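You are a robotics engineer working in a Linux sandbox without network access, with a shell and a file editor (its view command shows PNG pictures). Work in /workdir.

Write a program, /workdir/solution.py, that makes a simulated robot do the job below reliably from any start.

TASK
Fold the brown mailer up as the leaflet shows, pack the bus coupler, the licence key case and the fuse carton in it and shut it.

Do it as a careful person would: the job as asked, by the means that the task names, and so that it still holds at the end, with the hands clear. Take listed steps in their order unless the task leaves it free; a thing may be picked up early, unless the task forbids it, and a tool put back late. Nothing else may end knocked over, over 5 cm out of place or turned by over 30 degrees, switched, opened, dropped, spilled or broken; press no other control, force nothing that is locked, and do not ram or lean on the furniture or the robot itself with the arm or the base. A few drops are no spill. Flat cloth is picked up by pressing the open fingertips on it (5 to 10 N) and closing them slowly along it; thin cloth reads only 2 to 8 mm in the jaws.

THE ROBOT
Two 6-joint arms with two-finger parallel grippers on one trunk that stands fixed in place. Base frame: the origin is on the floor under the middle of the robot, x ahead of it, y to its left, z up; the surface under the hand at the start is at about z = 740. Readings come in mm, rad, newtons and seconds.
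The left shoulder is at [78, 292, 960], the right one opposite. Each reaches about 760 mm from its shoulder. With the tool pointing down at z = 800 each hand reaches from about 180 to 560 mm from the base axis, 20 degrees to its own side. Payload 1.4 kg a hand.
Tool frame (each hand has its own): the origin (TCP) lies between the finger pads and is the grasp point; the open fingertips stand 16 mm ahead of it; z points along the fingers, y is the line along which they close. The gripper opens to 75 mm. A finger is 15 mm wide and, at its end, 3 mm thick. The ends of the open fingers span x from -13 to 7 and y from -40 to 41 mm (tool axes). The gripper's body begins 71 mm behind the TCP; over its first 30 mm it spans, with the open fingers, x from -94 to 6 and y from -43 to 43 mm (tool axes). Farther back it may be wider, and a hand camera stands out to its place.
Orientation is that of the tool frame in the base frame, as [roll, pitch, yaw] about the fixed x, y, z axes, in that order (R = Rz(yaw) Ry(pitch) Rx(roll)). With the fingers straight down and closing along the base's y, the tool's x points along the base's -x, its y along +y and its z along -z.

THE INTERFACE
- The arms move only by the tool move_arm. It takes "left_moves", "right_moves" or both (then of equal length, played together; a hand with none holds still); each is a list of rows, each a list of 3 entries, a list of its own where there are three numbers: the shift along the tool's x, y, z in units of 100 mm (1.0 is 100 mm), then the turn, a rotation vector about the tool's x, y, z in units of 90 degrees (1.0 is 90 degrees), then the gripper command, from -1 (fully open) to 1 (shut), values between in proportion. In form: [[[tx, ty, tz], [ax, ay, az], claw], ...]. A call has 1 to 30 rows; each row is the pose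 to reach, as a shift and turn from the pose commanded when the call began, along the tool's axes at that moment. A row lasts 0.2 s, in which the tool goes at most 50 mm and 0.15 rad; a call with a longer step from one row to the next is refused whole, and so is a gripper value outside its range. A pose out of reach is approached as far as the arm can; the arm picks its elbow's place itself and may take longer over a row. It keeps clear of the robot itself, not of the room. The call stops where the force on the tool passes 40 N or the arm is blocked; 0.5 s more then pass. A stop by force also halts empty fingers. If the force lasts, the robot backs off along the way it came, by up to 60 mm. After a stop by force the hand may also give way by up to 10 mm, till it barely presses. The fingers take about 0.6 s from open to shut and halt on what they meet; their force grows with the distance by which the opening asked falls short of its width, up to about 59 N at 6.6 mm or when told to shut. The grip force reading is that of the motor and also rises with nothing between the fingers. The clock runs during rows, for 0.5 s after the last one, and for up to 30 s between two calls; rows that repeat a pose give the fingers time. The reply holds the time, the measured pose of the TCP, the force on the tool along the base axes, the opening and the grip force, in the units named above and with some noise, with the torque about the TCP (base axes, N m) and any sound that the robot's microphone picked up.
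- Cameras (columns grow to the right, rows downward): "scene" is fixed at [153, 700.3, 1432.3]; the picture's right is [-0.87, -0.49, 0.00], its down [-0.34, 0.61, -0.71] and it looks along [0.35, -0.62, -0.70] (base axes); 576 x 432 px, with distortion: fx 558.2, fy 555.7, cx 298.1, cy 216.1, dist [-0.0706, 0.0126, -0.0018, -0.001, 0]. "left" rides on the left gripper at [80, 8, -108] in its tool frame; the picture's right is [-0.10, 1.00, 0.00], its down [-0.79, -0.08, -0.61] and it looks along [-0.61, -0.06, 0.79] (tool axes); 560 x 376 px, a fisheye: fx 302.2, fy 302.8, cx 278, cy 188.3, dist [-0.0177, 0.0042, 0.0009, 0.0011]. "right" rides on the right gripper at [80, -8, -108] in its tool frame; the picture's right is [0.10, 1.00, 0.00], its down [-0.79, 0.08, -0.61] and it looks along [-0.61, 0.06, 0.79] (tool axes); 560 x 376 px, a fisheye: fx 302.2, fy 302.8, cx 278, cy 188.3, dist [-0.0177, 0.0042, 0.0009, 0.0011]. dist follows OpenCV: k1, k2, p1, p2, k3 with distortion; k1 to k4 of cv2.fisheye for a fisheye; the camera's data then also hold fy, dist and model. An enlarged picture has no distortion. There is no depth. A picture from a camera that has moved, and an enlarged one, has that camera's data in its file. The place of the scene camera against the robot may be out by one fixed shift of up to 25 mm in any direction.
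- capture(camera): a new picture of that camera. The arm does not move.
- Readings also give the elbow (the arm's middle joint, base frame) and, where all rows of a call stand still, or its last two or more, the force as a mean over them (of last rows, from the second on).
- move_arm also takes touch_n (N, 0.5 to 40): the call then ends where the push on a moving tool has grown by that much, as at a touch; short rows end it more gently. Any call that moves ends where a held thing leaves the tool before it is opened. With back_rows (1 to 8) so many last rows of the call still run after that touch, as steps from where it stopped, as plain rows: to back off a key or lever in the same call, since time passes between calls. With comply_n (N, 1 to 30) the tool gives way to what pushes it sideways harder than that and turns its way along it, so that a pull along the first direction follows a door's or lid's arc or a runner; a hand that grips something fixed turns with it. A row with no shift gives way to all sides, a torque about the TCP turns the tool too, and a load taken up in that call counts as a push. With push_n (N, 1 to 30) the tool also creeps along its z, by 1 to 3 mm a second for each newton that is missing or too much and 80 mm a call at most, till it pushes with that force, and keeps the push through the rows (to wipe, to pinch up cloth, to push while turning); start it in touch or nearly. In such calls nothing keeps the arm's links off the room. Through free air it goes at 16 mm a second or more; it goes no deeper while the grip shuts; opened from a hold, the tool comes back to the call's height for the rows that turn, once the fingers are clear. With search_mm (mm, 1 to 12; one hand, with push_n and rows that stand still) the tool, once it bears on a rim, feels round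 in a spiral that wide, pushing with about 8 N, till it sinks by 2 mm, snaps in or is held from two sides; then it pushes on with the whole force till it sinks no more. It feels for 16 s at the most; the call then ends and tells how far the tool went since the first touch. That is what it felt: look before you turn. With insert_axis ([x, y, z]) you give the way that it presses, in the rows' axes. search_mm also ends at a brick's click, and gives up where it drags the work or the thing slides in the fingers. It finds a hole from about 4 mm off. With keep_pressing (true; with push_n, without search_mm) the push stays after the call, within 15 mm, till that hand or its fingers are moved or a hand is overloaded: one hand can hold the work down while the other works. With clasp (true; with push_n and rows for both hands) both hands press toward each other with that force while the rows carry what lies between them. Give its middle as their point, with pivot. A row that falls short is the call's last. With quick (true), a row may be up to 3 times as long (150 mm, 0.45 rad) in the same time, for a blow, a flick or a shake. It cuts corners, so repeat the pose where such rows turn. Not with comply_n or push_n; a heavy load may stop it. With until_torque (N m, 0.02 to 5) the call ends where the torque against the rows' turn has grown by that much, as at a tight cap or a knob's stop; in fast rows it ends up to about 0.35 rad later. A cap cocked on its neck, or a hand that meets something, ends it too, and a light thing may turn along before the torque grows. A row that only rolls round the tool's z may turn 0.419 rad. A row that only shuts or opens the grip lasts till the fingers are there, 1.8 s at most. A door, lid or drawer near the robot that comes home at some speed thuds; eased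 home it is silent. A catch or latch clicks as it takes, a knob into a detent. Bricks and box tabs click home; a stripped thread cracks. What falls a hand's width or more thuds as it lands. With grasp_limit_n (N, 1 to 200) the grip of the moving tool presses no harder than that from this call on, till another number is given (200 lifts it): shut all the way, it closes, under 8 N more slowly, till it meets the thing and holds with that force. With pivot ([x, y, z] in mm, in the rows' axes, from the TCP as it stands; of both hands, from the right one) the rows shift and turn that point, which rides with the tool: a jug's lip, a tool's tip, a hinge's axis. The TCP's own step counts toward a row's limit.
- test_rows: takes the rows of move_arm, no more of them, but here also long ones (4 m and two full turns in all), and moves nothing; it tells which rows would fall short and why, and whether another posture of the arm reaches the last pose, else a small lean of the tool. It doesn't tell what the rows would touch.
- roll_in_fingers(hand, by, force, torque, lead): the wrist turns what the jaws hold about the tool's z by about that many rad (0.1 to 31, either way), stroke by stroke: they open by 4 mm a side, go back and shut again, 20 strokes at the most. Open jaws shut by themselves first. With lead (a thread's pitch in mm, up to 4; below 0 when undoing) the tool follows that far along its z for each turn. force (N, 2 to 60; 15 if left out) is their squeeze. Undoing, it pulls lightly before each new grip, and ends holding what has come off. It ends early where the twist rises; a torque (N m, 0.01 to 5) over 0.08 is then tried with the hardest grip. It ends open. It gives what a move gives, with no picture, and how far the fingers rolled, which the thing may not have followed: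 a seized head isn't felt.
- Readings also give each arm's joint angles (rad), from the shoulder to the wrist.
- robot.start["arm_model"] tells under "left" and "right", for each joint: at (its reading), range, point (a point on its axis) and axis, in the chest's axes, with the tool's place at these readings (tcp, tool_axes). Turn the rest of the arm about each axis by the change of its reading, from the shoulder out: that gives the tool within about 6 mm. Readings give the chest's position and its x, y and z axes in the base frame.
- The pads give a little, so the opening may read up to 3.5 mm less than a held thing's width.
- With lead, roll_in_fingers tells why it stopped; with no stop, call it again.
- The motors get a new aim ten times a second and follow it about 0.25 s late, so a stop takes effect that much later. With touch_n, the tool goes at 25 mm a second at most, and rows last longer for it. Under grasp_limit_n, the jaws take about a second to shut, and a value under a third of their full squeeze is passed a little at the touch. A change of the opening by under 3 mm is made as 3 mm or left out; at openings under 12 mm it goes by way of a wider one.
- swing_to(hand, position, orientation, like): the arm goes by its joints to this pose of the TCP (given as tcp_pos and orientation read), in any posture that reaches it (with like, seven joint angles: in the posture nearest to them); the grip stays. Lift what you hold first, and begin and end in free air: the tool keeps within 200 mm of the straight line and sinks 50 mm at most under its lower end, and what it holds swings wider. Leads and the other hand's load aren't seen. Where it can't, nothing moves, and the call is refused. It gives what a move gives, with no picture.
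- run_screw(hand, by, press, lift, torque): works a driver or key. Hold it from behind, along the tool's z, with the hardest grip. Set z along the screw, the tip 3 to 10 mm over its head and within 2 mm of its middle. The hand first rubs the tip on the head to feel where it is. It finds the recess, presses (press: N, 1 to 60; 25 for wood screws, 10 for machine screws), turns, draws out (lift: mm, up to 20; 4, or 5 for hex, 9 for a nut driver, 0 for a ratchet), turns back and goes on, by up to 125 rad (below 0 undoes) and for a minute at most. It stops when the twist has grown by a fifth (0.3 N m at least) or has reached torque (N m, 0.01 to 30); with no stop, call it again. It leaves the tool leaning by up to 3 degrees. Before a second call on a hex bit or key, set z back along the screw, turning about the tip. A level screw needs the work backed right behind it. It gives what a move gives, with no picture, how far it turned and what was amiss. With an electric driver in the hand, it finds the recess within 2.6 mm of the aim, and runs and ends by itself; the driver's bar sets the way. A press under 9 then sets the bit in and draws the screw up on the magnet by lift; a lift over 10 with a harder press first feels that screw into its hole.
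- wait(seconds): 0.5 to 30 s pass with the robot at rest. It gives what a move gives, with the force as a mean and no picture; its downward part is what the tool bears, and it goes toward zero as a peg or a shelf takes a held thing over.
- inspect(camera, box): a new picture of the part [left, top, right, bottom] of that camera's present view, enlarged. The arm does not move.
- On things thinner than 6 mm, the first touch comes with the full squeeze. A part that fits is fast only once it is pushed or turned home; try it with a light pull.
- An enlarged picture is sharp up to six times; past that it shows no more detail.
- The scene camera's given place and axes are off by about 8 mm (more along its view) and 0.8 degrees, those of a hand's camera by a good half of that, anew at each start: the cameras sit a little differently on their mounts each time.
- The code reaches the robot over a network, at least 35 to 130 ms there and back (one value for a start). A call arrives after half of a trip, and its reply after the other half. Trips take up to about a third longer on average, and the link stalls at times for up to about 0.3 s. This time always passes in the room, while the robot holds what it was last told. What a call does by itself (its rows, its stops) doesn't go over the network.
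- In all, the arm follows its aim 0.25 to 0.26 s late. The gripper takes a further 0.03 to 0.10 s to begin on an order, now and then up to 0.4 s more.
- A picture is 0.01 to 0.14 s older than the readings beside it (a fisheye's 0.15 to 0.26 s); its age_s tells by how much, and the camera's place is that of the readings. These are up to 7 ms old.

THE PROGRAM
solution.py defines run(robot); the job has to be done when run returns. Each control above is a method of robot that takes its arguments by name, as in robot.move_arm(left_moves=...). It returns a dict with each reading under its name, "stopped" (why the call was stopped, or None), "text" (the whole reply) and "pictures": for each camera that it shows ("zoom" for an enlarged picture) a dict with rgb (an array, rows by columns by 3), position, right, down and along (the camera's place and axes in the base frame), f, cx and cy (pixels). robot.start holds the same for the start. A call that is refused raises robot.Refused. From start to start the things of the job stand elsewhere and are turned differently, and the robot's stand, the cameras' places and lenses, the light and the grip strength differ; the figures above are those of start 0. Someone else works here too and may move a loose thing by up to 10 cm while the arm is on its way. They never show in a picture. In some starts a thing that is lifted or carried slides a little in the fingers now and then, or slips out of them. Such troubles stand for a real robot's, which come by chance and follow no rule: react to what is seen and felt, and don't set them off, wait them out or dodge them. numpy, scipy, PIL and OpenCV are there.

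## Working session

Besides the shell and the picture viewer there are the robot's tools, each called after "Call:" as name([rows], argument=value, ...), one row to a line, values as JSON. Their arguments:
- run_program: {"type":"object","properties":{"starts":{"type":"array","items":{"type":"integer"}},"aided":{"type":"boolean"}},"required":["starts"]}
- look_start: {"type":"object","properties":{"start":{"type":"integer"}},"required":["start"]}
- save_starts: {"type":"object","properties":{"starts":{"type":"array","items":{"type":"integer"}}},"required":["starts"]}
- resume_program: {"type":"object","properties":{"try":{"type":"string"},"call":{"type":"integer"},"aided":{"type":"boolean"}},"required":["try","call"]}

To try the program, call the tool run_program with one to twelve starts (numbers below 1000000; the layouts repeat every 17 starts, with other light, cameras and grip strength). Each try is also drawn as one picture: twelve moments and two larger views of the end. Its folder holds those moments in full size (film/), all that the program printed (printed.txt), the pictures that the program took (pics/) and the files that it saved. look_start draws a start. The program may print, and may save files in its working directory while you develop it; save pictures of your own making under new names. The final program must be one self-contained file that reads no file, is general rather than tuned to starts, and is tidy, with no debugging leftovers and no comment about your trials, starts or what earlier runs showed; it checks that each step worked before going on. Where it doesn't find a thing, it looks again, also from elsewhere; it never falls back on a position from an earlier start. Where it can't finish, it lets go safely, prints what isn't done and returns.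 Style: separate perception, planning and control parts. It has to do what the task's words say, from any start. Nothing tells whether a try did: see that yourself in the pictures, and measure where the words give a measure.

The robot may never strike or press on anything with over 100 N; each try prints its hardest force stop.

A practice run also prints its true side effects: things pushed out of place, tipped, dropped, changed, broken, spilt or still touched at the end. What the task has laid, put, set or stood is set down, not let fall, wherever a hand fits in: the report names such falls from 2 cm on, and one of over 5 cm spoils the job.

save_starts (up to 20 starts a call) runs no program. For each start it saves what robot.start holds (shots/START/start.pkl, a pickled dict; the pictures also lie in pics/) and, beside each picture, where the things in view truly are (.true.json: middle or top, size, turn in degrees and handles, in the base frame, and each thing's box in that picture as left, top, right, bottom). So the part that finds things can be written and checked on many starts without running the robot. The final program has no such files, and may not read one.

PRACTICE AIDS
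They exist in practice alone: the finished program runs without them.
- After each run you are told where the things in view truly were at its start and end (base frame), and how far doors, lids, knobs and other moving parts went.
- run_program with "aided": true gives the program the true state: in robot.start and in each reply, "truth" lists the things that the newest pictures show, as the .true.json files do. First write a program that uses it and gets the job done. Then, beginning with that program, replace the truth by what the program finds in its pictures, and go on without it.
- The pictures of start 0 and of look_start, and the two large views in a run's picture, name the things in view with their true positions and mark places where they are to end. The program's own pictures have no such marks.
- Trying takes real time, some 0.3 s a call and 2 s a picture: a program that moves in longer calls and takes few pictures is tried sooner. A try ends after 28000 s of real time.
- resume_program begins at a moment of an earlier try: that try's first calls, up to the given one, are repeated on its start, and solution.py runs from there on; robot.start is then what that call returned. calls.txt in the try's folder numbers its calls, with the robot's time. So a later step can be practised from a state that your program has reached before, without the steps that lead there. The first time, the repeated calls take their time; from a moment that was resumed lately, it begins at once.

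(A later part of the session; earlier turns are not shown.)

```bash
cd /workdir; cat src/g_job.py
```

```text
# ======================================================================================
# The job
# ======================================================================================

class Job:
    def __init__(self, robot):
        self.arms = Arms(robot)
        self.box = None
        self.groups, self.frames, self.touches = [], [], []

    # ---- looking ---------------------------------------------------------------------

    def go_home(self, *hands):
        self.arms.swing(**{hand: home_pose(hand) for hand in hands or HANDS})

    def look_from(self, hand, pose):
        self.arms.swing(rest=2, **{hand: pose})
        return self.arms.look(hand)

    def find_blank(self):
        self.go_home()
        self.arms.swing(rest=2, **{hand: survey_pose(hand) for hand in HANDS})
        views = [self.arms.look(hand) for hand in HANDS]
        guess = search_blank(views)
        for view in views:
            sighting = sight_blank(view, guess)
            if sighting:
                self.box = blank_frame(view, sighting)
        if self.box is None:
            raise Failure("the flat mailer was not found")
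        self.go_home()

    def learn_arms(self):
        group = []
        for hand in HANDS:
            for pose in calibration_poses(hand, self.box):
                if self.arms.models[hand].reaches(pose):
                    group.append(sight_blank(self.look_from(hand, pose), self.box))
            self.go_home(hand)
        self.note_sightings(group, self.box)
        self.feel_blank()

    def note_sightings(self, group, frame):
        self.groups.append([sighting for sighting in group if sighting])
        self.frames.append(frame)
        self.recalibrate()

    def recalibrate(self):
        models, self.frames = calibrate(self.groups, self.frames, self.touches)
        self.arms.adopt(models)
        self.box = self.frames[-1]

    def feel_blank(self):
        """Both hands come down on the blank, which tells the true height of the fingertips."""
        grip = Frame(self.box.x, self.box.y, np.clip(wrap(self.box.yaw, 90), -30, 30))
        self.arms.swing(**drag_poses(grip, 90))
        self.arms.move(**drag_poses(grip, 20))
        for height in (2, -3, -8, -13):
            self.arms.move(step=8, **{hand: pressing(pose, 4) for hand, pose in drag_poses(grip, height).items()})
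            if all(self.arms.push(hand)[2] < -3.5 for hand in HANDS):
                break
        self.touches = [(hand, self.arms.read_tip(hand), TABLE_Z + CARD) for hand in HANDS]
        self.lift_off(*HANDS)
        self.recalibrate()

    def look_at_blank(self, guess):
        group = []
        for hand in HANDS:
            view = self.look_from(hand, overview_pose(hand, guess))
            group.append(sight_blank(view, guess) or sight_blank(view, search_blank([view])))
            self.go_home(hand)
            if group[-1]:
                guess = blank_frame(view, group[-1])
        self.note_sightings(group, guess)

    # ---- sliding the blank -----------------------------------------------------------

    def slide_blank(self, goal):
        for _ in range(8):
            turn, shift = wrap(goal.yaw - self.box.yaw), (goal.origin - self.box.origin)[:2]
            if abs(turn) < 7 and np.linalg.norm(shift) < 20:
                return
            self.look_at_blank(self.drag(np.clip(turn, -52, 52), shift))
        raise Failure("the blank could not be turned")

    def drag(self, turn, shift):
        arms, box = self.arms, self.box
        stroke = 1.38 * turn + 5 * np.sign(turn)
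        start, end = Frame(box.x, box.y, -stroke / 2), Frame(box.x + shift[0], box.y + shift[1], stroke / 2)
        arms.swing(**drag_poses(start, 90))
        arms.move(step=15, **{hand: [raised(pose, 10), pressing(pose, 4)] for hand, pose in drag_poses(start, CARD).items()})
        arms.move(step=9, **drag_stroke(start, end))
        self.lift_off(*HANDS)
        self.go_home()
        return Frame(end.x, end.y, box.yaw + turn)

    # ---- holding and lifting ---------------------------------------------------------

    def press(self, hand, pose, down=12):
        self.arms.swing(**{hand: backed_off(raised(pose, 40), 130)})
        self.arms.move(**{hand: [backed_off(raised(pose, 12), 30), raised(pose, 12)]})
        self.arms.move(step=10, **{hand: [pose, pressing(pose, down)]})

    def lift_off(self, *hands):
        tips = {hand: self.arms.tip(hand) for hand in hands}
        self.arms.move(step=15, **{hand: [tip, raised(tip, 10)] for hand, tip in tips.items()})
        self.arms.move(**{hand: [backed_off(raised(tip, 10), 30), backed_off(raised(tip, 40), 100)]
                          for hand, tip in tips.items()})

    def catch_edge(self, flap):
        """Presses one corner of the fingertips against the edge of a flat flap.

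        Returns a function that gives the pose which holds that edge at an angle.
        """
        arms, hand = self.arms, flap.hand

        def beside(out, up, inward=0.0, upward=0.0):
            return flap.cornered(flap.at(flap.length + out, up, 3, inward, upward), *LIFTING_CORNER)

        arms.swing(**{hand: flap.at(flap.length + 14, 100, 5)})
        arms.move(**{hand: beside(12, 12)})
        arms.move(step=8, **{hand: beside(12, -1, upward=-5)})
        table = flap.locate(arms.tip(hand))[1]
        arms.move(step=6, **{hand: [beside(12, table), beside(2, table, flap.preload), beside(2, table, flap.preload, -6)]})
        edge = flap.locate(arms.tip(hand))[0]

        def holding(angle, load, axes=LIFTING_CORNER):
            return raised(flap.cornered(flap.around(edge, angle, 0, 1.5, load, flap.preload), *axes), table)

        return holding

    def scoop(self, flap, height, load):
        """Drags the edge of a long flap up by friction and rolls the fingertips under it.

        The far corner of the fingertips lifts; tilting then brings their near corner below the card.
        """
        holding = self.catch_edge(flap)
        lift = [(0, 3, 10, -10), (0.07, 3, 10, -10), (0.2, 3, 10, -10), (0.33, 3, 10, -10), (0.5, 3, -26, -10),
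                (0.65, 28, -26, -5), (0.85, 52, -24, 0), (1, 70, -22, 0)]
        path = [holding(np.degrees(np.arcsin(share * height / flap.length)), load, axes) for share, *axes in lift]
        self.arms.move(step=12, turn=6, **{flap.hand: path})

    def crease(self, flap, leans, start, top=170, radius=52):
        """With the fingertips behind a flap, folds it over, waits for it to set and lets it back gently."""
        def on_flap(angle, share=1.0):
            return flap.around(radius, angle, np.interp(angle, *leans), 4,
                               share * crease_moment(flap.width, angle) / radius)

        self.arms.move(step=12, **{flap.hand: [on_flap(a) for a in range(start, top + 1, 5)]})
        self.arms.wait(8)
        self.arms.move(step=10, **{flap.hand: [on_flap(a, np.interp(a, (0.47 * top, 0.85 * top), (0, 1)))
                                               for a in np.linspace(top, 0.38 * top, top // 12)]})

    # ---- the leaflet's steps ---------------------------------------------------------

    def turn_sideways(self):
        self.slide_blank(Frame(np.clip(self.box.x, 360, 440), 0, 90))

    def raise_back(self):
        arms, work = self.arms, self.box.turned(-90)
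        chain = Flap("left", work, BASE_X, TUCK_END - BASE_X, 2 * EAR_Y)
        self.press("right", work.pose(0, -28, CARD, tool_axes(0, -50)), 16)
        self.scoop(chain, 60, 0.3)
        arms.move(step=10, left=[chain.around(radius, a, 70, 4, crease_moment(chain.width, a) / radius)
                                 for radius, a in ((170, 26), (135, 40), (90, 48))])
        self.crease(chain, ((55, 100), (70, 45)), 55)
        arms.move(left=[chain.at(70, 45, 60), chain.at(200, 110, 30)])
        self.go_home("left")
        self.lift_off("right")
        self.go_home("right")

    def raise_front(self):
        """A flat front wall is too short to be dragged up: tipping the blank back by its lid lets the fingertips under it."""
        arms, work = self.arms, self.box.turned(-90)
        wall = Flap("right", work, BASE_X, WALL, 2 * EAR_Y, along=-20)
        before_lid, hold = work.pose(-20, 10, 185, tool_axes(-25)), work.pose(-25, 24, CARD, tool_axes(-10))
        arms.swing(right=wall.at(WALL + 60, 80, 50))
        arms.move(left=[work.pose(-120, 250, 200, tool_axes(-10)), work.pose(-120, 0, 200, tool_axes(-10)), before_lid],
                  right=wall.at(WALL + 18, 8, 62))
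        arms.move(step=14, left=work.pose(-20, 150, 185, tool_axes(-25)))
        arms.move(step=15, right=wall.at(WALL - 24, 7, 62))
        arms.move(step=14, left=before_lid)
        arms.move(left=[work.pose(-45, 10, 100, tool_axes(-10)), raised(hold, 15)])
        arms.move(step=10, left=[hold, pressing(hold, 25)])
        arms.move(step=10, right=wall.around(52, 12, 62, 4))
        self.crease(wall, ((55, 90, 140), (62, 45, 55)), 20, 150, 54)
        arms.move(right=[wall.at(70, 60, 40), wall.at(130, 130, 20)])
        self.go_home("right")
        arms.move(step=15, left=[arms.tip("left"), raised(hold, 12)])
        arms.move(left=work.pose(-20, 0, 100, tool_axes(-10)))

    def grip_front(self, hand, along):
        box = self.box
        self.arms.move(**{hand: [front_grip(hand, box, 14, along, 110, 60), front_grip(hand, box, 14, along, 46, 60)]})
        self.arms.move(step=4, rest=2, squeeze=200, **{hand: front_grip(hand, box, 2, along, 46, 0)})

    def hold_front(self, hand, along):
        self.arms.swing(**{hand: front_grip(hand, self.box, 20, along + 100, 160, 60)})
        self.grip_front(hand, along)
        self.arms.move(step=10, **{hand: front_grip(hand, self.box, 2, along, 46, 0, 15)})

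    def leave_front(self, hand):
        tip = self.arms.tip(hand)
        along, box = SIDE[hand] * self.box.to_local(tip.p)[1], self.box
        self.arms.move(step=10, **{hand: tip._replace(gap=0.0)})
        self.arms.move(step=3, rest=2, **{hand: shifted(tip, -8 * box.R[:, 0])._replace(gap=45.0)})
        self.arms.move(**{hand: [front_grip(hand, box, 10, along, 115, 45), front_grip(hand, box, 20, along + 100, 160, 45)]})
        self.go_home(hand)

    def turn_ahead(self, goal):
        """The left hand takes the standing front wall, slides the mailer to a frame and holds it down there."""
        self.grip_front("left", 0)
        way = [between(self.box, goal, t) for t in np.linspace(0, 1, 13)]
        self.arms.move(turn=4, left=[front_grip("left", frame, 2, 0, 46, 0, 2) for frame in way])
        self.arms.move(step=10, left=front_grip("left", goal, 2, 0, 46, 0, 15))
        self.box = goal

    def fold_ear(self, hand, end, wall_angle):
        arms, ear = self.arms, Ear(hand, self.box, end, wall_angle)
        start = shifted(ear.behind(0), (24 if end > 0 else -16) * self.box.R[:, 0])
        outside = shifted(start, 50 * SIDE[hand] * self.box.R[:, 1])
        arms.swing(**{hand: raised(outside, 70)})
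        arms.move(**{hand: [outside, start]})
        arms.move(step=10, **{hand: [ear.behind(a) for a in range(0, 151, 10)]})
        arms.wait(6)
        arms.move(step=8, **{hand: [ear.behind(a, np.interp(a, (85, 145), (0, 1))) for a in range(140, 59, -10)]})
        arms.move(**{hand: backed_off(ear.behind(60, 0), 70)})

    def nudge_back(self, hand):
        """A crease sticks where it is left, within some degrees: this leaves the back wall as upright as it will stay."""
        path = [behind_back(hand, self.box, a) for a in (52, 75, 88, 98, 90, 82, 72, 52)]
        outside = shifted(path[0], 85 * SIDE[hand] * self.box.R[:, 1])
        self.arms.swing(**{hand: raised(outside, 30)})
        self.arms.move(**{hand: [outside, path[0]]})
        self.arms.move(step=7, **{hand: path[1:]})
        self.arms.move(**{hand: [outside, raised(outside, 30)]})

    def raise_side(self, hand):
        """The other hand, which holds the front wall, tilts the mailer so that the fingertips get under the flap."""
        arms, holder = self.arms, OTHER[hand]
        flap = Flap(hand, self.box, BASE_Y, FLAP_END - BASE_Y, 2 * BASE_X, along=-25)
        hold = arms.aims[holder]
        level = hold._replace(force=np.zeros(3))
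        arms.swing(**{hand: flap.at(flap.length + 40, 80, 55)})
        arms.move(step=8, turn=2, **{holder: [level, tilted(level, self.box, hand, 8)]})
        arms.move(**{hand: flap.at(flap.length + 20, 10, 66)})
        arms.move(step=15, **{hand: flap.at(flap.length - 24, 10, 66)})
        arms.move(step=8, turn=2, **{holder: [level, hold]})
        arms.move(step=10, **{hand: [flap.around(radius, a, 66, 4, 0.9) for radius, a in
                                     ((122, 15), (120, 30), (115, 45), (112, 60), (112, 75), (112, 90))]})

    def roll_side(self, hand):
        path = [((93, 45), (60, 110), (-2, -1)), ((92, 47), (42, 96), (-2, -1.5)), ((92, 48), (34, 76), (-1, -2)),
                ((91, 45), (38, 56), (0, -2)), ((91, 36), (50, 36), (0, -2)), ((91, 30), (62, 30), (0, -2))]
        self.insist(hand, [straddle(hand, self.box, *points, force=force) for *points, force in path], step=8, turn=5)

    def insist(self, hand, path, **options):
        """A move in which the jaws are meant to close in on what they hold; the other hand keeps its hold."""
        arms, other = self.arms, OTHER[hand]
        hold = arms.aims[other]
        try:
            arms.move(**options, **{hand: path})
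        except Slipped:
            arms.move(**options, **{hand: path if isinstance(path, Pose) else path[-1], other: hold})

    def lock_side(self, hand):
        """The jaws bring the tab over its slot; the palm presses on the wall; it clicks home as the jaws ease off."""
        arms, box = self.arms, self.box
        arms.move(step=6, turn=4, **{hand: wall_pinch(hand, box, 30, 29, out=77)})
        arms.heard = ""
        for down in (16, 20, 22):
            self.insist(hand, wall_pinch(hand, box, 32, 13), squeeze=200, rest=4)
            self.insist(hand, wall_pinch(hand, box, 30, 0), squeeze=10, rest=5)
            self.insist(hand, [wall_pinch(hand, box, 20, 0, 2), wall_pinch(hand, box, 12, 0, down)], step=5)
            self.insist(hand, wall_pinch(hand, box, 12, 13, down), rest=4)
            if "click" in arms.heard:
                break
        self.insist(hand, wall_pinch(hand, box, 28, 13), step=10)
        arms.move(rest=2, squeeze=200, **{hand: wall_pinch(hand, box, 28, 30)})
        arms.move(**{hand: backed_off(wall_pinch(hand, box, 40, 30), 110)})
        return "click" in arms.heard

    def pack(self, hand, frame, width, level, lean=14):
        arms, s = self.arms, SIDE[hand]
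        gap = min(width + 24, MAX_GAP)
        arms.swing(**{hand: item_grip(frame, lean, 70, gap)})
        arms.move(step=15, **{hand: item_grip(frame, lean, 24, gap)})
        arms.move(step=8, **{hand: item_grip(frame, lean, 4, gap)})
        arms.move(squeeze=25, rest=6, **{hand: item_grip(frame, lean, 4, 0)})
        arms.move(step=20, **{hand: item_grip(frame, lean, 70, 0)})

        def over_box(x, y, up, gap=0.0, down=0.0):
            return item_grip(Frame(*self.box.to_world((x, s * y, 0))[:2], self.box.yaw - s * 90), lean, up, gap, down)

        floor = CARD + 16 * level + 4
        arms.swing(**{hand: over_box(-30, 240, 105)})
        arms.move(**{hand: [over_box(-22, 0, 105), over_box(-2, 0, 100)]})
        arms.move(step=15, **{hand: over_box(-2, 0, floor + 10)})
        arms.move(step=5, **{hand: over_box(-2, 0, floor, 0, 3)})
        arms.move(rest=4, squeeze=200, **{hand: over_box(-2, 0, floor, width + 7)})
        arms.move(step=20, **{hand: [over_box(-2, 0, 90, width + 7), over_box(-25, 0, 105, width + 7)]})
        arms.move(**{hand: over_box(-30, 240, 130, width + 7)})

    def clamp_lid(self, hand):
        arms = self.arms
        arms.swing(**{hand: raised(lid_clamp(hand, self.box, 175, 50), 20)})
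        arms.move(**{hand: lid_clamp(hand, self.box, 64, 50)})
        arms.move(squeeze=200, rest=4, **{hand: lid_clamp(hand, self.box, 64, 0)})

    def leave_lid(self, hand):
        self.arms.move(rest=3, **{hand: lid_clamp(hand, self.box, 64, 40)})
        self.arms.move(**{hand: lid_clamp(hand, self.box, 170, 40)})

    def fold_wing(self, hand):
        arms, box = self.arms, self.box
        start = shifted(behind_wing(hand, box, 0), 16 * box.R[:, 0])
        outside = shifted(start, 55 * SIDE[hand] * box.R[:, 1])
        arms.swing(**{hand: raised(outside, 30)})
        arms.move(**{hand: [outside, start]})
        arms.move(step=10, **{hand: [behind_wing(hand, box, a) for a in (*range(0, 150, 10), 152)]})
        arms.wait(6)
        arms.move(step=8, **{hand: [behind_wing(hand, box, a, np.interp(a, (85, 145), (0, 1))) for a in range(140, 59, -10)]})
        arms.move(**{hand: backed_off(behind_wing(hand, box, 60, 0), 70)})

    def fold_tuck(self, hand):
        arms, box = self.arms, self.box
        start = shifted(behind_tuck(hand, box, 0), 16 * box.R[:, 0])
        outside = shifted(start, 80 * SIDE[hand] * box.R[:, 1])
        arms.swing(**{hand: outside})
        arms.move(**{hand: start})
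        arms.follow(hand, [behind_tuck(hand, box, a) for a in (10, 18, 24, 32, 45, 60, 75, 90, 100, 108, 110)])
        arms.wait(6)
        arms.move(step=8, **{hand: [behind_tuck(hand, box, a, np.interp(a, (60, 100), (0, 1))) for a in range(100, 39, -10)]})
        arms.move(**{hand: shifted(behind_tuck(hand, box, 40, 0), 110 * SIDE[hand] * box.R[:, 1])})

    def shut_lid(self, hand):
        arms, box = self.arms, self.box
        start = corner_pinch(hand, box, 0, 50, 0, 25)
        arms.swing(**{hand: shifted(raised(start, 30), 60 * SIDE[hand] * box.R[:, 1])})
        arms.move(**{hand: raised(start, 15)})
        path = [(2, 70, 0, 22), (5, 88, 0, 18), (10, 100, 0, 15), (16, 105, 0, 10), (22, 106, 0, 4), (28, 108, 0, 0), (35, 110, -3),
                (42, 113, -8), (48, 115, -13), (54, 116, -18), (60, 115, -22), (65, 113, -25)]
        arms.follow(hand, [corner_pinch(hand, box, *step) for step in path], 15)
```

```bash
cd /workdir/dev; for f in hook.py build.py lib.py dry.py clear.py lay.py s1.py s2.py s3.py t2.py o.sh mont.py; do echo "=== $f"; cat $f; done
```

```text
=== hook.py

# ---------------- dev harness
import pickle,base64,builtins,traceback
np.set_printoptions(suppress=True,precision=1,linewidth=220)
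_out=open('out.txt','w')
def log(*a): builtins.print(*a,file=_out,flush=True)
SHORT={'front wall':'F','back wall':'B','lid':'L','tuck flap':'T'}
SKIP=[]
class Spy:
    def __init__(s,robot,n=0): s.r=robot; s.n=n; s.start=robot.start; s.T={}; s.scene=None; s.take(robot.start); s.L=[]
    def take(s,r):
        for t in r.get('truth',[]): s.T[t['name']]=t
        s.fresh={t['name'] for t in r.get('truth',[])}
    def __getattr__(s,k):
        f=getattr(s.r,k)
        if not callable(f) or k=='Refused': return f
        def g(**a):
            r=f(**a); s.n+=1; s.take(r); s.reply=r
            if k=='move_arm': s.L.append((s.n,{k:v for k,v in r.items() if k!='pictures'}))
            return r
        return g
    def angles(s,skip=SKIP):
        return ' '.join('%s=%.0f'%(SHORT.get(n[13:],''.join(w[0] for w in n.split()[2:])),t['now']) for n,t in sorted(s.T.items()) if 'now' in t and abs(t['now'])>1.5 and n in s.fresh and not any(k in n for k in skip))
    def frame(s):
        t=s.T['brown mailer']; return Frame(t['centre'][0],t['centre'][1],t['yaw']+90)
    def zoom(s,p,half):
        if s.scene is None: s.scene=s.capture(camera='scene')['pictures']['scene']
        c=s.scene; d=np.asarray(p)-c['position']; z=d@c['along']; x,y=d@c['right']/z,d@c['down']/z
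        k=1+c['dist'][0]*(x*x+y*y); u,v=c['cx']+c['f']*x*k,c['cy']+c['fy']*y*k; w=half*c['f']/z
        H,W=c['rgb'].shape[:2]; u=np.clip(u,w,W-w); v=np.clip(v,w*.75,H-w*.75)
        s.inspect(camera='scene',box=[int(u-w),int(v-w*.75),int(u+w),int(v+w*.75)])
VERBOSE=[False]; ZOOM=[None]; GAUGE=[None]; HZ=[None]
_play=Arms._play
WANT={}
def AIM(self,h,rows): return WANT[h].p
_move,_swing=Arms.move,Arms.swing
def spy_move(self,*a,**k):
    WANT.update({h:(k[h] if isinstance(k[h],Pose) else k[h][-1]) for h in HANDS if h in k}); return _move(self,*a,**k)
def spy_swing(self,*a,**k):
    WANT.update({h:k[h] for h in HANDS if h in k}); return _swing(self,*a,**k)
Arms.move,Arms.swing=spy_move,spy_swing
def spy_play(self,rows,rest,**o):
    try: _play(self,rows,rest,**o)
    finally:
        r=self.robot
        if r.L: r.L[-1][1]['cmd']={h:inverse(h,*self.sent[h])[0] for h in HANDS}
        if VERBOSE[0] and JOB.box:
            f=JOB.box; m=r.T.get('brown mailer')
            s=' '.join('%s %s d%s F%s'%(h[0],np.round(f.to_local(self.tip(h).p)).astype(int),np.round(f.R.T@(self.tip(h).p-AIM(self,h,rows))).astype(int),np.round(f.R.T@self.push(h),1))+(' g%.0f/%.0f'%(rows[h][-1].gap,self.opening(h)) if self.opening(h)>1 else '') for h in rows)
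            snd=[l for l in self.reply['text'].split('\n') if any(w in l for w in ('sound','click','hear','thud','stopped','short'))]
            log(r.n,s,'|',r.angles(),'|',m and '%s %.0f'%(np.round(f.to_local(m['centre'])).astype(int),wrap(m['yaw']+90-f.yaw))+(' tilt %s'%m['tilt'] if m['tilt'] else ''),*snd)
        if ZOOM[0] and JOB.box and min(self.tip(h).p[2] for h in rows)<TABLE_Z+ZOOM[0][2]: r.zoom(JOB.box.to_world(ZOOM[0][0]),ZOOM[0][1])
        if HZ[0]:
            h,w=HZ[0]; r.inspect(camera=h,box=[max(0,278-w),max(0,164-int(w*.75)),min(560,278+w),min(376,164+int(w*.75))]) if w else r.capture(camera=h)
Arms._play=spy_play
_look=Arms.look
LOOKS=[]; TAG=['']
def spy_look(self,hand):
    r=self.robot; v=_look(self,hand)
    LOOKS.append(dict(tag=TAG[0],n=r.n,hand=hand,pic={**r.reply['pictures'][hand],'rgb':cv2.imencode('.png',r.reply['pictures'][hand]['rgb'])[1]},tip=self.read_tip(hand),errors=self.models[hand].errors,gap=self.opening(hand),
        other=tuple(self.tip(OTHER[hand])),T={k:dict(t) for k,t in r.T.items()},fresh=set(r.fresh),gauge=GAUGE[0],box=JOB.box and (JOB.box.x,JOB.box.y,JOB.box.yaw)))
    return v
Arms.look=spy_look
def true_box():
    """truth in the calibrated gauge"""
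    t=JOB.arms.robot.frame(); g=GAUGE[0]
    return Frame(t.x+g[0],t.y+g[1],t.yaw+g[2])
def set_gauge():
    t=JOB.arms.robot.frame(); b=JOB.box; GAUGE[0]=(b.x-t.x,b.y-t.y,wrap(b.yaw-t.yaw)); log('gauge',np.array(GAUGE[0]))
def checkpoint(name):
    a=JOB.arms; r=a.robot; a.robot=None; rep=a.reply; a.reply={k:v for k,v in rep.items() if k not in('pictures','truth')}; a.heard=''
    pickle.dump((r.n,pack(JOB),GAUGE[0],r.T),open('cp_%s.pkl'%name,'wb')); a.robot=r; a.reply=rep
    log('== checkpoint',name,'call',r.n,'t=%.0f'%rep['time'],JOB.box,r.T.get('brown mailer') and r.frame(),r.angles())
def pack(o):
    if isinstance(o,tuple) and hasattr(o,'_fields'): return ('@t',type(o).__name__,[pack(v) for v in o])
    if isinstance(o,(list,tuple)): return ('@l',isinstance(o,list),[pack(v) for v in o])
    if isinstance(o,dict): return {k:pack(v) for k,v in o.items()}
    if hasattr(o,'__dict__') and type(o).__name__ in globals(): return None if type(o).__name__=='View' else ('@o',type(o).__name__,pack(o.__dict__))
    return o
def unpack(o):
    if isinstance(o,dict): return {k:unpack(v) for k,v in o.items()}
    if isinstance(o,tuple):
        if o[0]=='@t': return globals()[o[1]](*map(unpack,o[2]))
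        if o[0]=='@l': return (list if o[1] else tuple)(map(unpack,o[2]))
        x=object.__new__(globals()[o[1]]); x.__dict__=unpack(o[2]); return x
    return o
def run(robot):
    global JOB
    spy=Spy(robot); JOB=Job(spy)
    if STATE:
        n,j,GAUGE[0],T=pickle.loads(base64.b64decode(STATE)); old=unpack(j); JOB.arms.__dict__.update({k:v for k,v in old.arms.__dict__.items() if k!='robot'})
        JOB.__dict__.update({k:v for k,v in old.__dict__.items() if k!='arms'}); spy.n=n; spy.T={**T,**spy.T}
    try: script(JOB,spy)
    except Exception: log(traceback.format_exc()[-900:])
    pickle.dump(spy.L,open('log.pkl','wb')); pickle.dump(LOOKS,open('looks.pkl','wb'))
=== build.py
"""build.py script.py [RUN[_startS] checkpoint]"""
import sys,glob,base64,pickle
src=''.join(open(f).read() for f in sorted(glob.glob('/workdir/src/[a-h]_*.py')))
state=None
if len(sys.argv)>2:
    f=sorted(glob.glob('/workdir/runs/%s*/cp_%s.pkl'%(sys.argv[2].zfill(3),sys.argv[3])))[0]; b=open(f,'rb').read(); state=base64.b64encode(b).decode()
    print('resume',f.split('/')[3],pickle.loads(b)[0])
out=src+open('/workdir/dev/hook.py').read()+'\nSTATE=%r\n'%state+open(sys.argv[1]).read()
compile(out,'s','exec'); open('/workdir/solution.py','w').write(out)
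if len(sys.argv)>2:
    import subprocess; sys.stdout.flush(); subprocess.run(['python3','/workdir/dev/drys.py',sys.argv[1],f])
=== lib.py
import glob
exec(''.join(open(f).read() for f in sorted(glob.glob('/workdir/src/[a-h]_*.py'))))
np.set_printoptions(suppress=True,precision=2,linewidth=200)
import pickle
def looks(run):
    out=pickle.load(open(glob.glob('/workdir/runs/%s*/looks.pkl'%run)[0],'rb'))
    for l in out: l['pic']['rgb']=cv2.imdecode(l['pic']['rgb'],1)
    return out
def view_of(l): return View(l['pic'],ArmModel(l['hand'],l['errors']),l['tip'])
=== dry.py
# offline dry run of job steps: reach and (optionally) clearance
exec(open('/workdir/dev/lib.py').read()); exec(open('/workdir/dev/clear.py').read())
import pickle,inspect as _insp
class DryArms(Arms):
    def __init__(s):
        s.models={h:ArmModel(h) for h in HANDS}; s.aims={h:home_pose(h) for h in HANDS}
        s.sent={h:forward(h,s.models[h].joints_for(s.aims[h])[0]) for h in HANDS}; s.heard=''; s.rows=0; s.calls=0; s.log=[]; s.low={}
    def read_tip(s,h): return s.sent[h]
    def tip(s,h): return s.aims[h]._replace(force=np.zeros(3))
    def opening(s,h): return s.aims[h].gap
    def push(s,h): return s.aims[h].force
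    def wait(s,t): s.rows+=5*t
    def _joints(s,h,pose):
        q,m=s.models[h].joints_for(pose); cam=pose.p+pose.R@vec(80,0,-124)
        if m<0.1 or (cam[0]<190 and cam[2]<960):
            fr=[f for f in _insp.stack() if f.function not in('_joints','_subdivide','move','swing','<genexpr>','<dictcomp>')][0]
            k=(fr.function,fr.lineno,h); s.low[k]=min(s.low.get(k,(9,999))[0],round(m,2)),min(s.low.get(k,(9,999))[1],int(cam[0]) if cam[2]<960 else 999)
        return q
    def _play(s,rows,rest,**o):
        n=max(map(len,rows.values()))+rest; s.rows+=n; s.calls+=1
        fr=[f for f in _insp.stack() if f.function not in('_play','move','swing')][0]
        s.log.append((fr.function,fr.lineno,{h:s.aims[h] for h in HANDS},rows)); s.sent.update({h:p[-1][:2] for h,p in rows.items()})
def dry(box,steps,show=False,**attrs):
    j=object.__new__(Job); j.arms=DryArms(); j.box=box; j.__dict__.update(attrs)
    for st in steps: getattr(j,st)() if isinstance(st,str) else st(j)
    print(box,'%.0fs'%(j.arms.rows*.2+j.arms.calls*.6),j.arms.low); return j
def sweep(j,angles,ignore=(),limit=15,every=2):
    for fn,ln,aims,rows in j.arms.log:
        for h,path in rows.items():
            oth=rows.get(OTHER[h]); res=[clear(p,j.box,angles,ignore,tip=True,other=oth[min(i,len(oth)-1)] if oth else aims[OTHER[h]]) for i,p in list(enumerate(path))[::-every]]
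            a=min(res,key=lambda r:float(r.split()[0])); b=min(res,key=lambda r:float(r.split('hands')[1].split()[0]))
            if float(a.split()[0])<limit or float(b.split('hands')[1].split()[0])<limit: print(' ',fn,ln,h[0],a.split('|')[0],'|',b.split('|')[1])
=== clear.py
# offline clearance of the hand against the mailer model / other hand
from scipy.spatial import cKDTree
def hand_cloud(gap):
    P=[];tag=[]
    for up in list(range(0,30,3))+list(range(30,88,6)):
        xs=np.interp(up,(0,46,69,87),(-6,-45,-94,-94)); th=np.interp(up,(0,26,69,87),(2,6,23.5,23.5))
        for x in np.linspace(xs,6,max(3,int((6-xs)/7))):
            for s in (1,-1):
                for y in (gap/2,gap/2+th): P.append((x,s*y,-up)); tag.append('tip' if up<12 else 'finger%d'%up)
    for up in range(87,185,8):
        for x in np.linspace(-94,6,12):
            for y in np.linspace(-43,43,11):
                if (abs(y)==43 or x in(-94,6) or up==87) and (up<120 or np.hypot(x+44,y)<60): P.append((x,y,-up)); tag.append('body')
    for x in (6,20,35,50,60,70,80,90,100):
        for y in (-22,0,22):
            for up in (108,124,145):
                if x>=60 or (up==124): P.append((x,y,-up)); tag.append('cam')
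    return np.array(P,float),np.array(tag)
def world_cloud(pose):
    P,t=hand_cloud(pose.gap); return pose.p+P@pose.R.T,t
_pp={}
for n,pn in PANELS.items():
    o=np.array(pn.outline); g=np.stack(np.meshgrid(np.arange(o[:,0].min(),o[:,0].max(),2.5),np.arange(o[:,1].min(),o[:,1].max(),2.5)),-1).reshape(-1,2)+.01
    g=np.vstack([g[inside(pn.outline,g)],rim_points(pn.outline,2.5)[0]]); _pp[n]=np.column_stack([g,np.full(len(g),1.5)])
def box_cloud(frame,angles,ignore=()):
    pl=fold(angles); N=[n for n in PANELS if not any(n.endswith(i) for i in ignore)]
    return frame.to_world(np.vstack([_pp[n]@pl[n][0].T+pl[n][1] for n in N])),np.concatenate([[n]*len(_pp[n]) for n in N])
def clear(pose,frame,angles,ignore=(),tip=False,other=None,hand=None):
    P,t=world_cloud(pose); B,n=box_cloud(frame,angles,ignore)
    k=np.ones(len(P),bool) if tip else t!='tip'
    d,i=cKDTree(B).query(P[k]); j=np.argmin(d); s='%4.0f %s-%s'%(d[j]-1.5,t[k][j],n[i[j]])
    s+=' table %.0f'%(P[t!='tip'][:,2].min()-TABLE_Z)
    if other is not None:
        Q,u=world_cloud(other); d,i=cKDTree(Q).query(P); j=np.argmin(d); s+=' | hands %.0f %s-%s'%(d[j],t[j],u[i[j]])
    if hand: s+=' | reach %.2f camx %.0f'%(ArmModel(hand).joints_for(pose)[1],(pose.p+pose.R@vec(80,0,-124))[0])
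    return s
def both(**k): 
    o={}
    for n,v in k.items():
        n=n.replace('_',' ')
        if n in PANELS: o[n]=v
        else: o['left '+n]=o['right '+n]=v
    return o
def draw(fn,scenes,size=330):
    """scenes: list of (frame, angles, poses); three orthographic views each"""
    im=np.full((size*len(scenes),size*3,3),255,np.uint8)
    for r,(f,a,poses) in enumerate(scenes):
        L=[(f.to_local(box_cloud(f,a)[0]),(60,110,170))]+[(f.to_local(world_cloud(p)[0]),c) for p,c in zip(poses,[(200,0,0),(0,140,0)])]
        for c,(i,j,o) in enumerate([(0,2,-120),(1,2,-120),(1,0,0)]):
            for P,col in L:
                u=((P[:,i])*.7+size/2).astype(int); v=(size/2-(P[:,j]+o)*.7).astype(int); k=(u>=0)&(u<size)&(v>=0)&(v<size)
                im[r*size+v[k],c*size+u[k]]=col
    cv2.imwrite(fn,im)
=== lay.py
import json,glob
def layout(s):
    T={}
    for f in glob.glob('/workdir/shots/%d/pics/*.true.json'%s):
        for t in json.load(open(f))['things']:
            if 'now' not in t: T[t['name']]=t
    return T
if __name__=='__main__':
  for s in range(17):
    T=layout(s); o=[]
    for n,t in T.items():
        if 'inside' in n: continue
        c=t.get('centre') or t.get('top')
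        o.append('%s(%d,%d,%d)'%(n.split()[-1][:7],c[0],c[1],t.get('yaw',0)+(90 if n=='brown mailer' else 0))+('' if n.split()[-1] in('mailer','coupler','case','carton') else str([int(v) for v in t.get('size',[])]).replace(' ','')))
    print(s,' '.join(sorted(o,key=lambda x:['mai','cou','cas','car'].index(x[:3]) if x[:3] in['mai','cou','cas','car'] else 9)))
=== s1.py
def script(job,spy):
    job.find_blank(); log(job.box,spy.frame())
    job.learn_arms(); log(job.box,[len(g) for g in job.groups],[job.arms.models[h].true_tip(*t)[0][2] for h,t,z in job.touches]); checkpoint('cal')
    VERBOSE[0]=True
    job.turn_sideways(); set_gauge(); log([len(g) for g in job.groups]); 
    checkpoint('side')
    ZOOM[0]=((60,0,80),200,100)
    job.raise_back(); checkpoint('back'); job.box=true_box()
    job.raise_front(); checkpoint('front')
=== s2.py
def script(job,spy):
    a=job.arms; job.go_home()
    for x,y,z,lx,ly in ((330,400,260,-15,0),(330,260,260,-15,0),(330,130,260,-15,10)):
        a.swing(rest=2,**{h:WORLD.pose(x,SIDE[h]*y,z,tool_axes(lx,SIDE[h]*ly,-SIDE[h]*90),75.) for h in HANDS})
        for h in HANDS: a.look(h)
=== s3.py
def script(job,spy):
    VERBOSE[0]=True
    arms, work = job.arms, job.box.turned(-90)
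    chain = Flap("left", work, BASE_X, TUCK_END - BASE_X, 2 * EAR_Y)
    way_out = [chain.at(70, 45, 60), chain.at(200, 110, 30)]
    job.press("right", work.pose(0, -28, CARD, tool_axes(0, -50)), 16)
    arms.swing(left=way_out[1])
    arms.move(left=[way_out[0], chain.around(52, 45, 70, 4)])
    def on(a,f=0): return chain.around(52,a,np.interp(a,(55,100),(70,45)),4,f)
    for top in (78,88,100,112,125):
        arms.move(step=10,left=[on(a,max(0,a-68)*.085) for a in np.linspace(60,top,6)])
        arms.wait(1)
        arms.move(step=5,left=[on(a,max(0,a-68)*.085) for a in np.linspace(top,58,8)])
    arms.wait(20); log(spy.angles())
    arms.wait(30); log(spy.angles())
    arms.wait(30); log(spy.angles())
=== t2.py
exec(open('/workdir/dev/dry.py').read())
for x,y,z,lx,ly in ((300,220,290,-15,0),(330,400,260,-15,0),(360,400,240,-15,-8),(380,250,240,-15,0),(380,80,220,-15,0),(430,300,230,-25,0)):
    p=WORLD.pose(x,y,z,tool_axes(lx,ly,-90)); print(x,y,z,lx,ArmModel('left').joints_for(p)[1],p.p+p.R@vec(80,0,-124))
=== o.sh
#!/bin/bash
# last run's log, short
cd /workdir; for d in $(ls -d runs/$(ls runs | tail -1 | cut -c1-3)*); do echo $d; cat $d/out.txt | cut -c1-${1:-150} | grep -v ' 23[0-9]\] d'; done
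=== mont.py
import sys,glob
from PIL import Image, ImageDraw
# usage: mont.py out cols scale files...
out,cols,sc=sys.argv[1],int(sys.argv[2]),float(sys.argv[3]); fs=sys.argv[4:]
w,h=int(576*sc),int(435*sc)
im=Image.new('RGB',(w*cols,h*((len(fs)+cols-1)//cols)))
for i,f in enumerate(fs):
    a=Image.open(f).convert('RGB'); k=min(w/a.width,h/a.height); a=a.resize((int(a.width*k),int(a.height*k)),Image.LANCZOS)
    ImageDraw.Draw(a).text((3,2),f.split('/')[-1][:-4],fill=(255,255,0))
    im.paste(a,((i%cols)*w,(i//cols)*h))
im.save(out)
```

```bash
cd /workdir; python3 dev/lay.py 2>&1 | cut -c1-260 | head -60; ls runs/076_start0 runs/076_start0/pics | head -40; cat shots/0/*scene*.true.json 2>/dev/null | head -c 1500; ls shots/0 shots/0/pics
```

```text
0 mailer(322,86,33) coupler(506,-125,82) case(243,-199,92) carton(509,365,171)
1 mailer(427,135,178) coupler(369,-219,3) case(609,-133,-153) carton(476,418,94)
2 mailer(455,53,19) coupler(284,-161,84) case(553,-258,91) carton(521,296,-171)
3 mailer(353,79,-24) coupler(523,-154,22) case(311,-207,-157) carton(613,320,-33)
4 mailer(416,20,-11) coupler(386,-275,7) case(608,-228,-155) carton(596,397,22)
5 mailer(418,129,-65) coupler(353,-191,147) case(563,-192,76) carton(636,337,-41)
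6 mailer(346,41,24) coupler(350,-237,-165) case(571,-109,35) carton(446,302,32)
7 mailer(434,-3,30) coupler(349,-296,136) case(646,-298,-129) carton(598,267,-44)
8 mailer(350,-95,22) coupler(263,-373,20) case(538,-314,62) carton(331,236,119)
9 mailer(403,153,28) coupler(359,-181,-37) case(547,-155,-163) carton(697,395,154)
10 mailer(407,117,-6) coupler(555,-187,165) case(351,-192,-108) carton(566,302,-129) earplug(302,-460,-90)[44,44,45] t-shirt(498,-408,-91)[215,244,21]
11 mailer(321,-25,29) coupler(292,-301,17) case(429,-309,-86) carton(584,208,-153)
12 mailer(506,98,152) coupler(301,-159,-120) case(451,-189,101) carton(546,451,115)
13 mailer(463,64,214) coupler(301,-253,-111) case(500,-251,60) carton(461,307,95)
14 mailer(437,-77,35) coupler(336,-365,114) case(458,-339,-165) carton(471,195,-151) t-shirt(495,-562,-89)[215,244,21]
15 mailer(450,-11,12) coupler(613,-157,20) case(655,-274,-55) carton(491,379,33)
16 mailer(294,-49,-22) coupler(287,-300,95) case(456,-303,50) carton(599,262,-145)
runs/076_start0:
calls.txt
film
film.png
log.pkl
looks.pkl
out.txt
pics
printed.txt
solution.py

runs/076_start0/pics:
000_left.json
000_left.png
000_right.json
000_right.png
000_scene.json
000_scene.png
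004_left.json
004_left.png
005_right.json
005_right.png
007_left.json
007_left.png
008_right.json
008_right.png
010_left.json
010_left.png
011_right.json
011_right.png
shots/0:
pics
start.pkl

shots/0/pics:
000_left.json
000_left.png
000_left.true.json
000_right.json
000_right.png
000_right.true.json
000_scene.json
000_scene.png
000_scene.true.json
```

```bash
cd /workdir; python3 dev/mont.py tmp/m.png 3 0.9 runs/076_start0/pics/00[4578]*.png runs/076_start0/pics/01*.png; cat runs/076_start0/pics/004_left.json; cat shots/0/pics/000_scene.true.json | head -c 2500
```

```text
{"position": [306.6, 479.5, 1123.7], "right": [0.9615, -0.0953, 0.2578], "down": [-0.2311, -0.7877, 0.5711], "along": [0.1487, -0.6087, -0.7794], "f": 302.2, "cx": 278.0, "cy": 188.3, "fy": 302.8, "dist": [-0.0177, 0.0042, 0.0009, 0.0011], "model": "fisheye", "age_s": 0.223}{"time_s": 0.0, "things": [{"name": "brown mailer", "centre": [322.0, 86.0, 741.0], "size": [176.0, 103.0, 3.0], "yaw": -57.0, "tilt": 0, "foot_top_z": [740.0, 743.0], "box": [355, 208, 437, 290]}, {"name": "bus coupler", "centre": [506.0, -125.0, 748.0], "size": [78.0, 46.0, 16.0], "yaw": 82.0, "tilt": 0, "foot_top_z": [740.0, 756.0], "box": [328, 132, 362, 158]}, {"name": "brown mailer inside", "top": [325.0, 89.0, 743.0], "size": [132.0, 76.0], "yaw": -57.0}, {"name": "licence key case", "centre": [243.0, -199.0, 748.0], "size": [72.0, 44.0, 16.0], "yaw": 92.0, "tilt": 0, "foot_top_z": [740.0, 756.0], "box": [474, 146, 505, 179]}, {"name": "fuse carton", "centre": [509.0, 365.0, 748.0], "size": [70.0, 40.0, 16.0], "yaw": 171.0, "tilt": 0, "foot_top_z": [740.0, 756.0], "box": [170, 297, 225, 345]}, {"name": "brown mailer right front ear", "centre": [308.0, -50.0, 741.0], "handles": [[320.0, -62.0, 741.0]], "moves": "turns", "axis":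 [-0.84, -0.54, 0.0], "pivot": [294.0, -32.0, 741.0], "now": -0.0, "shut_open": [90.0, 0.0], "box": [411, 189, 453, 208]}, {"name": "brown mailer right outer wall", "centre": [389.0, -18.0, 741.0], "moves": "turns", "axis": [-0.84, -0.54, 0.0], "pivot": [370.0, 12.0, 741.0], "now": -0.0, "shut_open": [90.0, 0.0], "box": [350, 181, 414, 209]}, {"name": "brown mailer right wall top", "centre": [410.0, -51.0, 741.0], "moves": "turns", "axis": [-0.84, -0.54, 0.0], "pivot": [408.0, -48.0, 741.0], "now": -0.0, "shut_open": [90.0, 0.0], "box": [351, 178, 395, 183]}, {"name": "brown mailer right inner wall", "centre": [430.0, -82.0, 741.0], "handles": [[445.0, -106.0, 741.0]], "moves": "turns", "axis": [-0.84, -0.54, 0.0], "pivot": [412.0, -53.0, 741.0], "now": -0.0, "shut_open": [90.0, 0.0], "box": [349, 155, 393, 180]}, {"name": "brown mailer front wall", "centre": [249.0, 40.0, 741.0], "moves": "turns", "axis": [-0.54, 0.84, 0.0], "pivot": [279.0, 59.0, 741.0], "now": 0.0, "shut_open": [90.0, 0.0], "box": [413, 207, 481, 286]}, {"name": "brown mailer left outer wall", "centre": [255.0, 191.0, 741.0], "moves": "turns", "axis": [0.84, 0.54, 0.0], "pivot": [274.0, 161.0, 741.0], "now": -0.0, "shut_open": [90.0, 0.0], "box": [369, 286, 449, 331]}, {"name": "brown mailer right back ear", "centre": [452.0, 42.0, 741.0], "handles": [[458.0, 26.0, 741.0]], "moves": "turns", "axis": [-0.84, -0.54, 0.0], "pivot": [442.0, 62.0, 741.0], "now": 0.0, "shut_open": [90.0, 0.0], "box": [315, 193, 353, 213]}, {"name": "brown mailer left wall top", "c
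```

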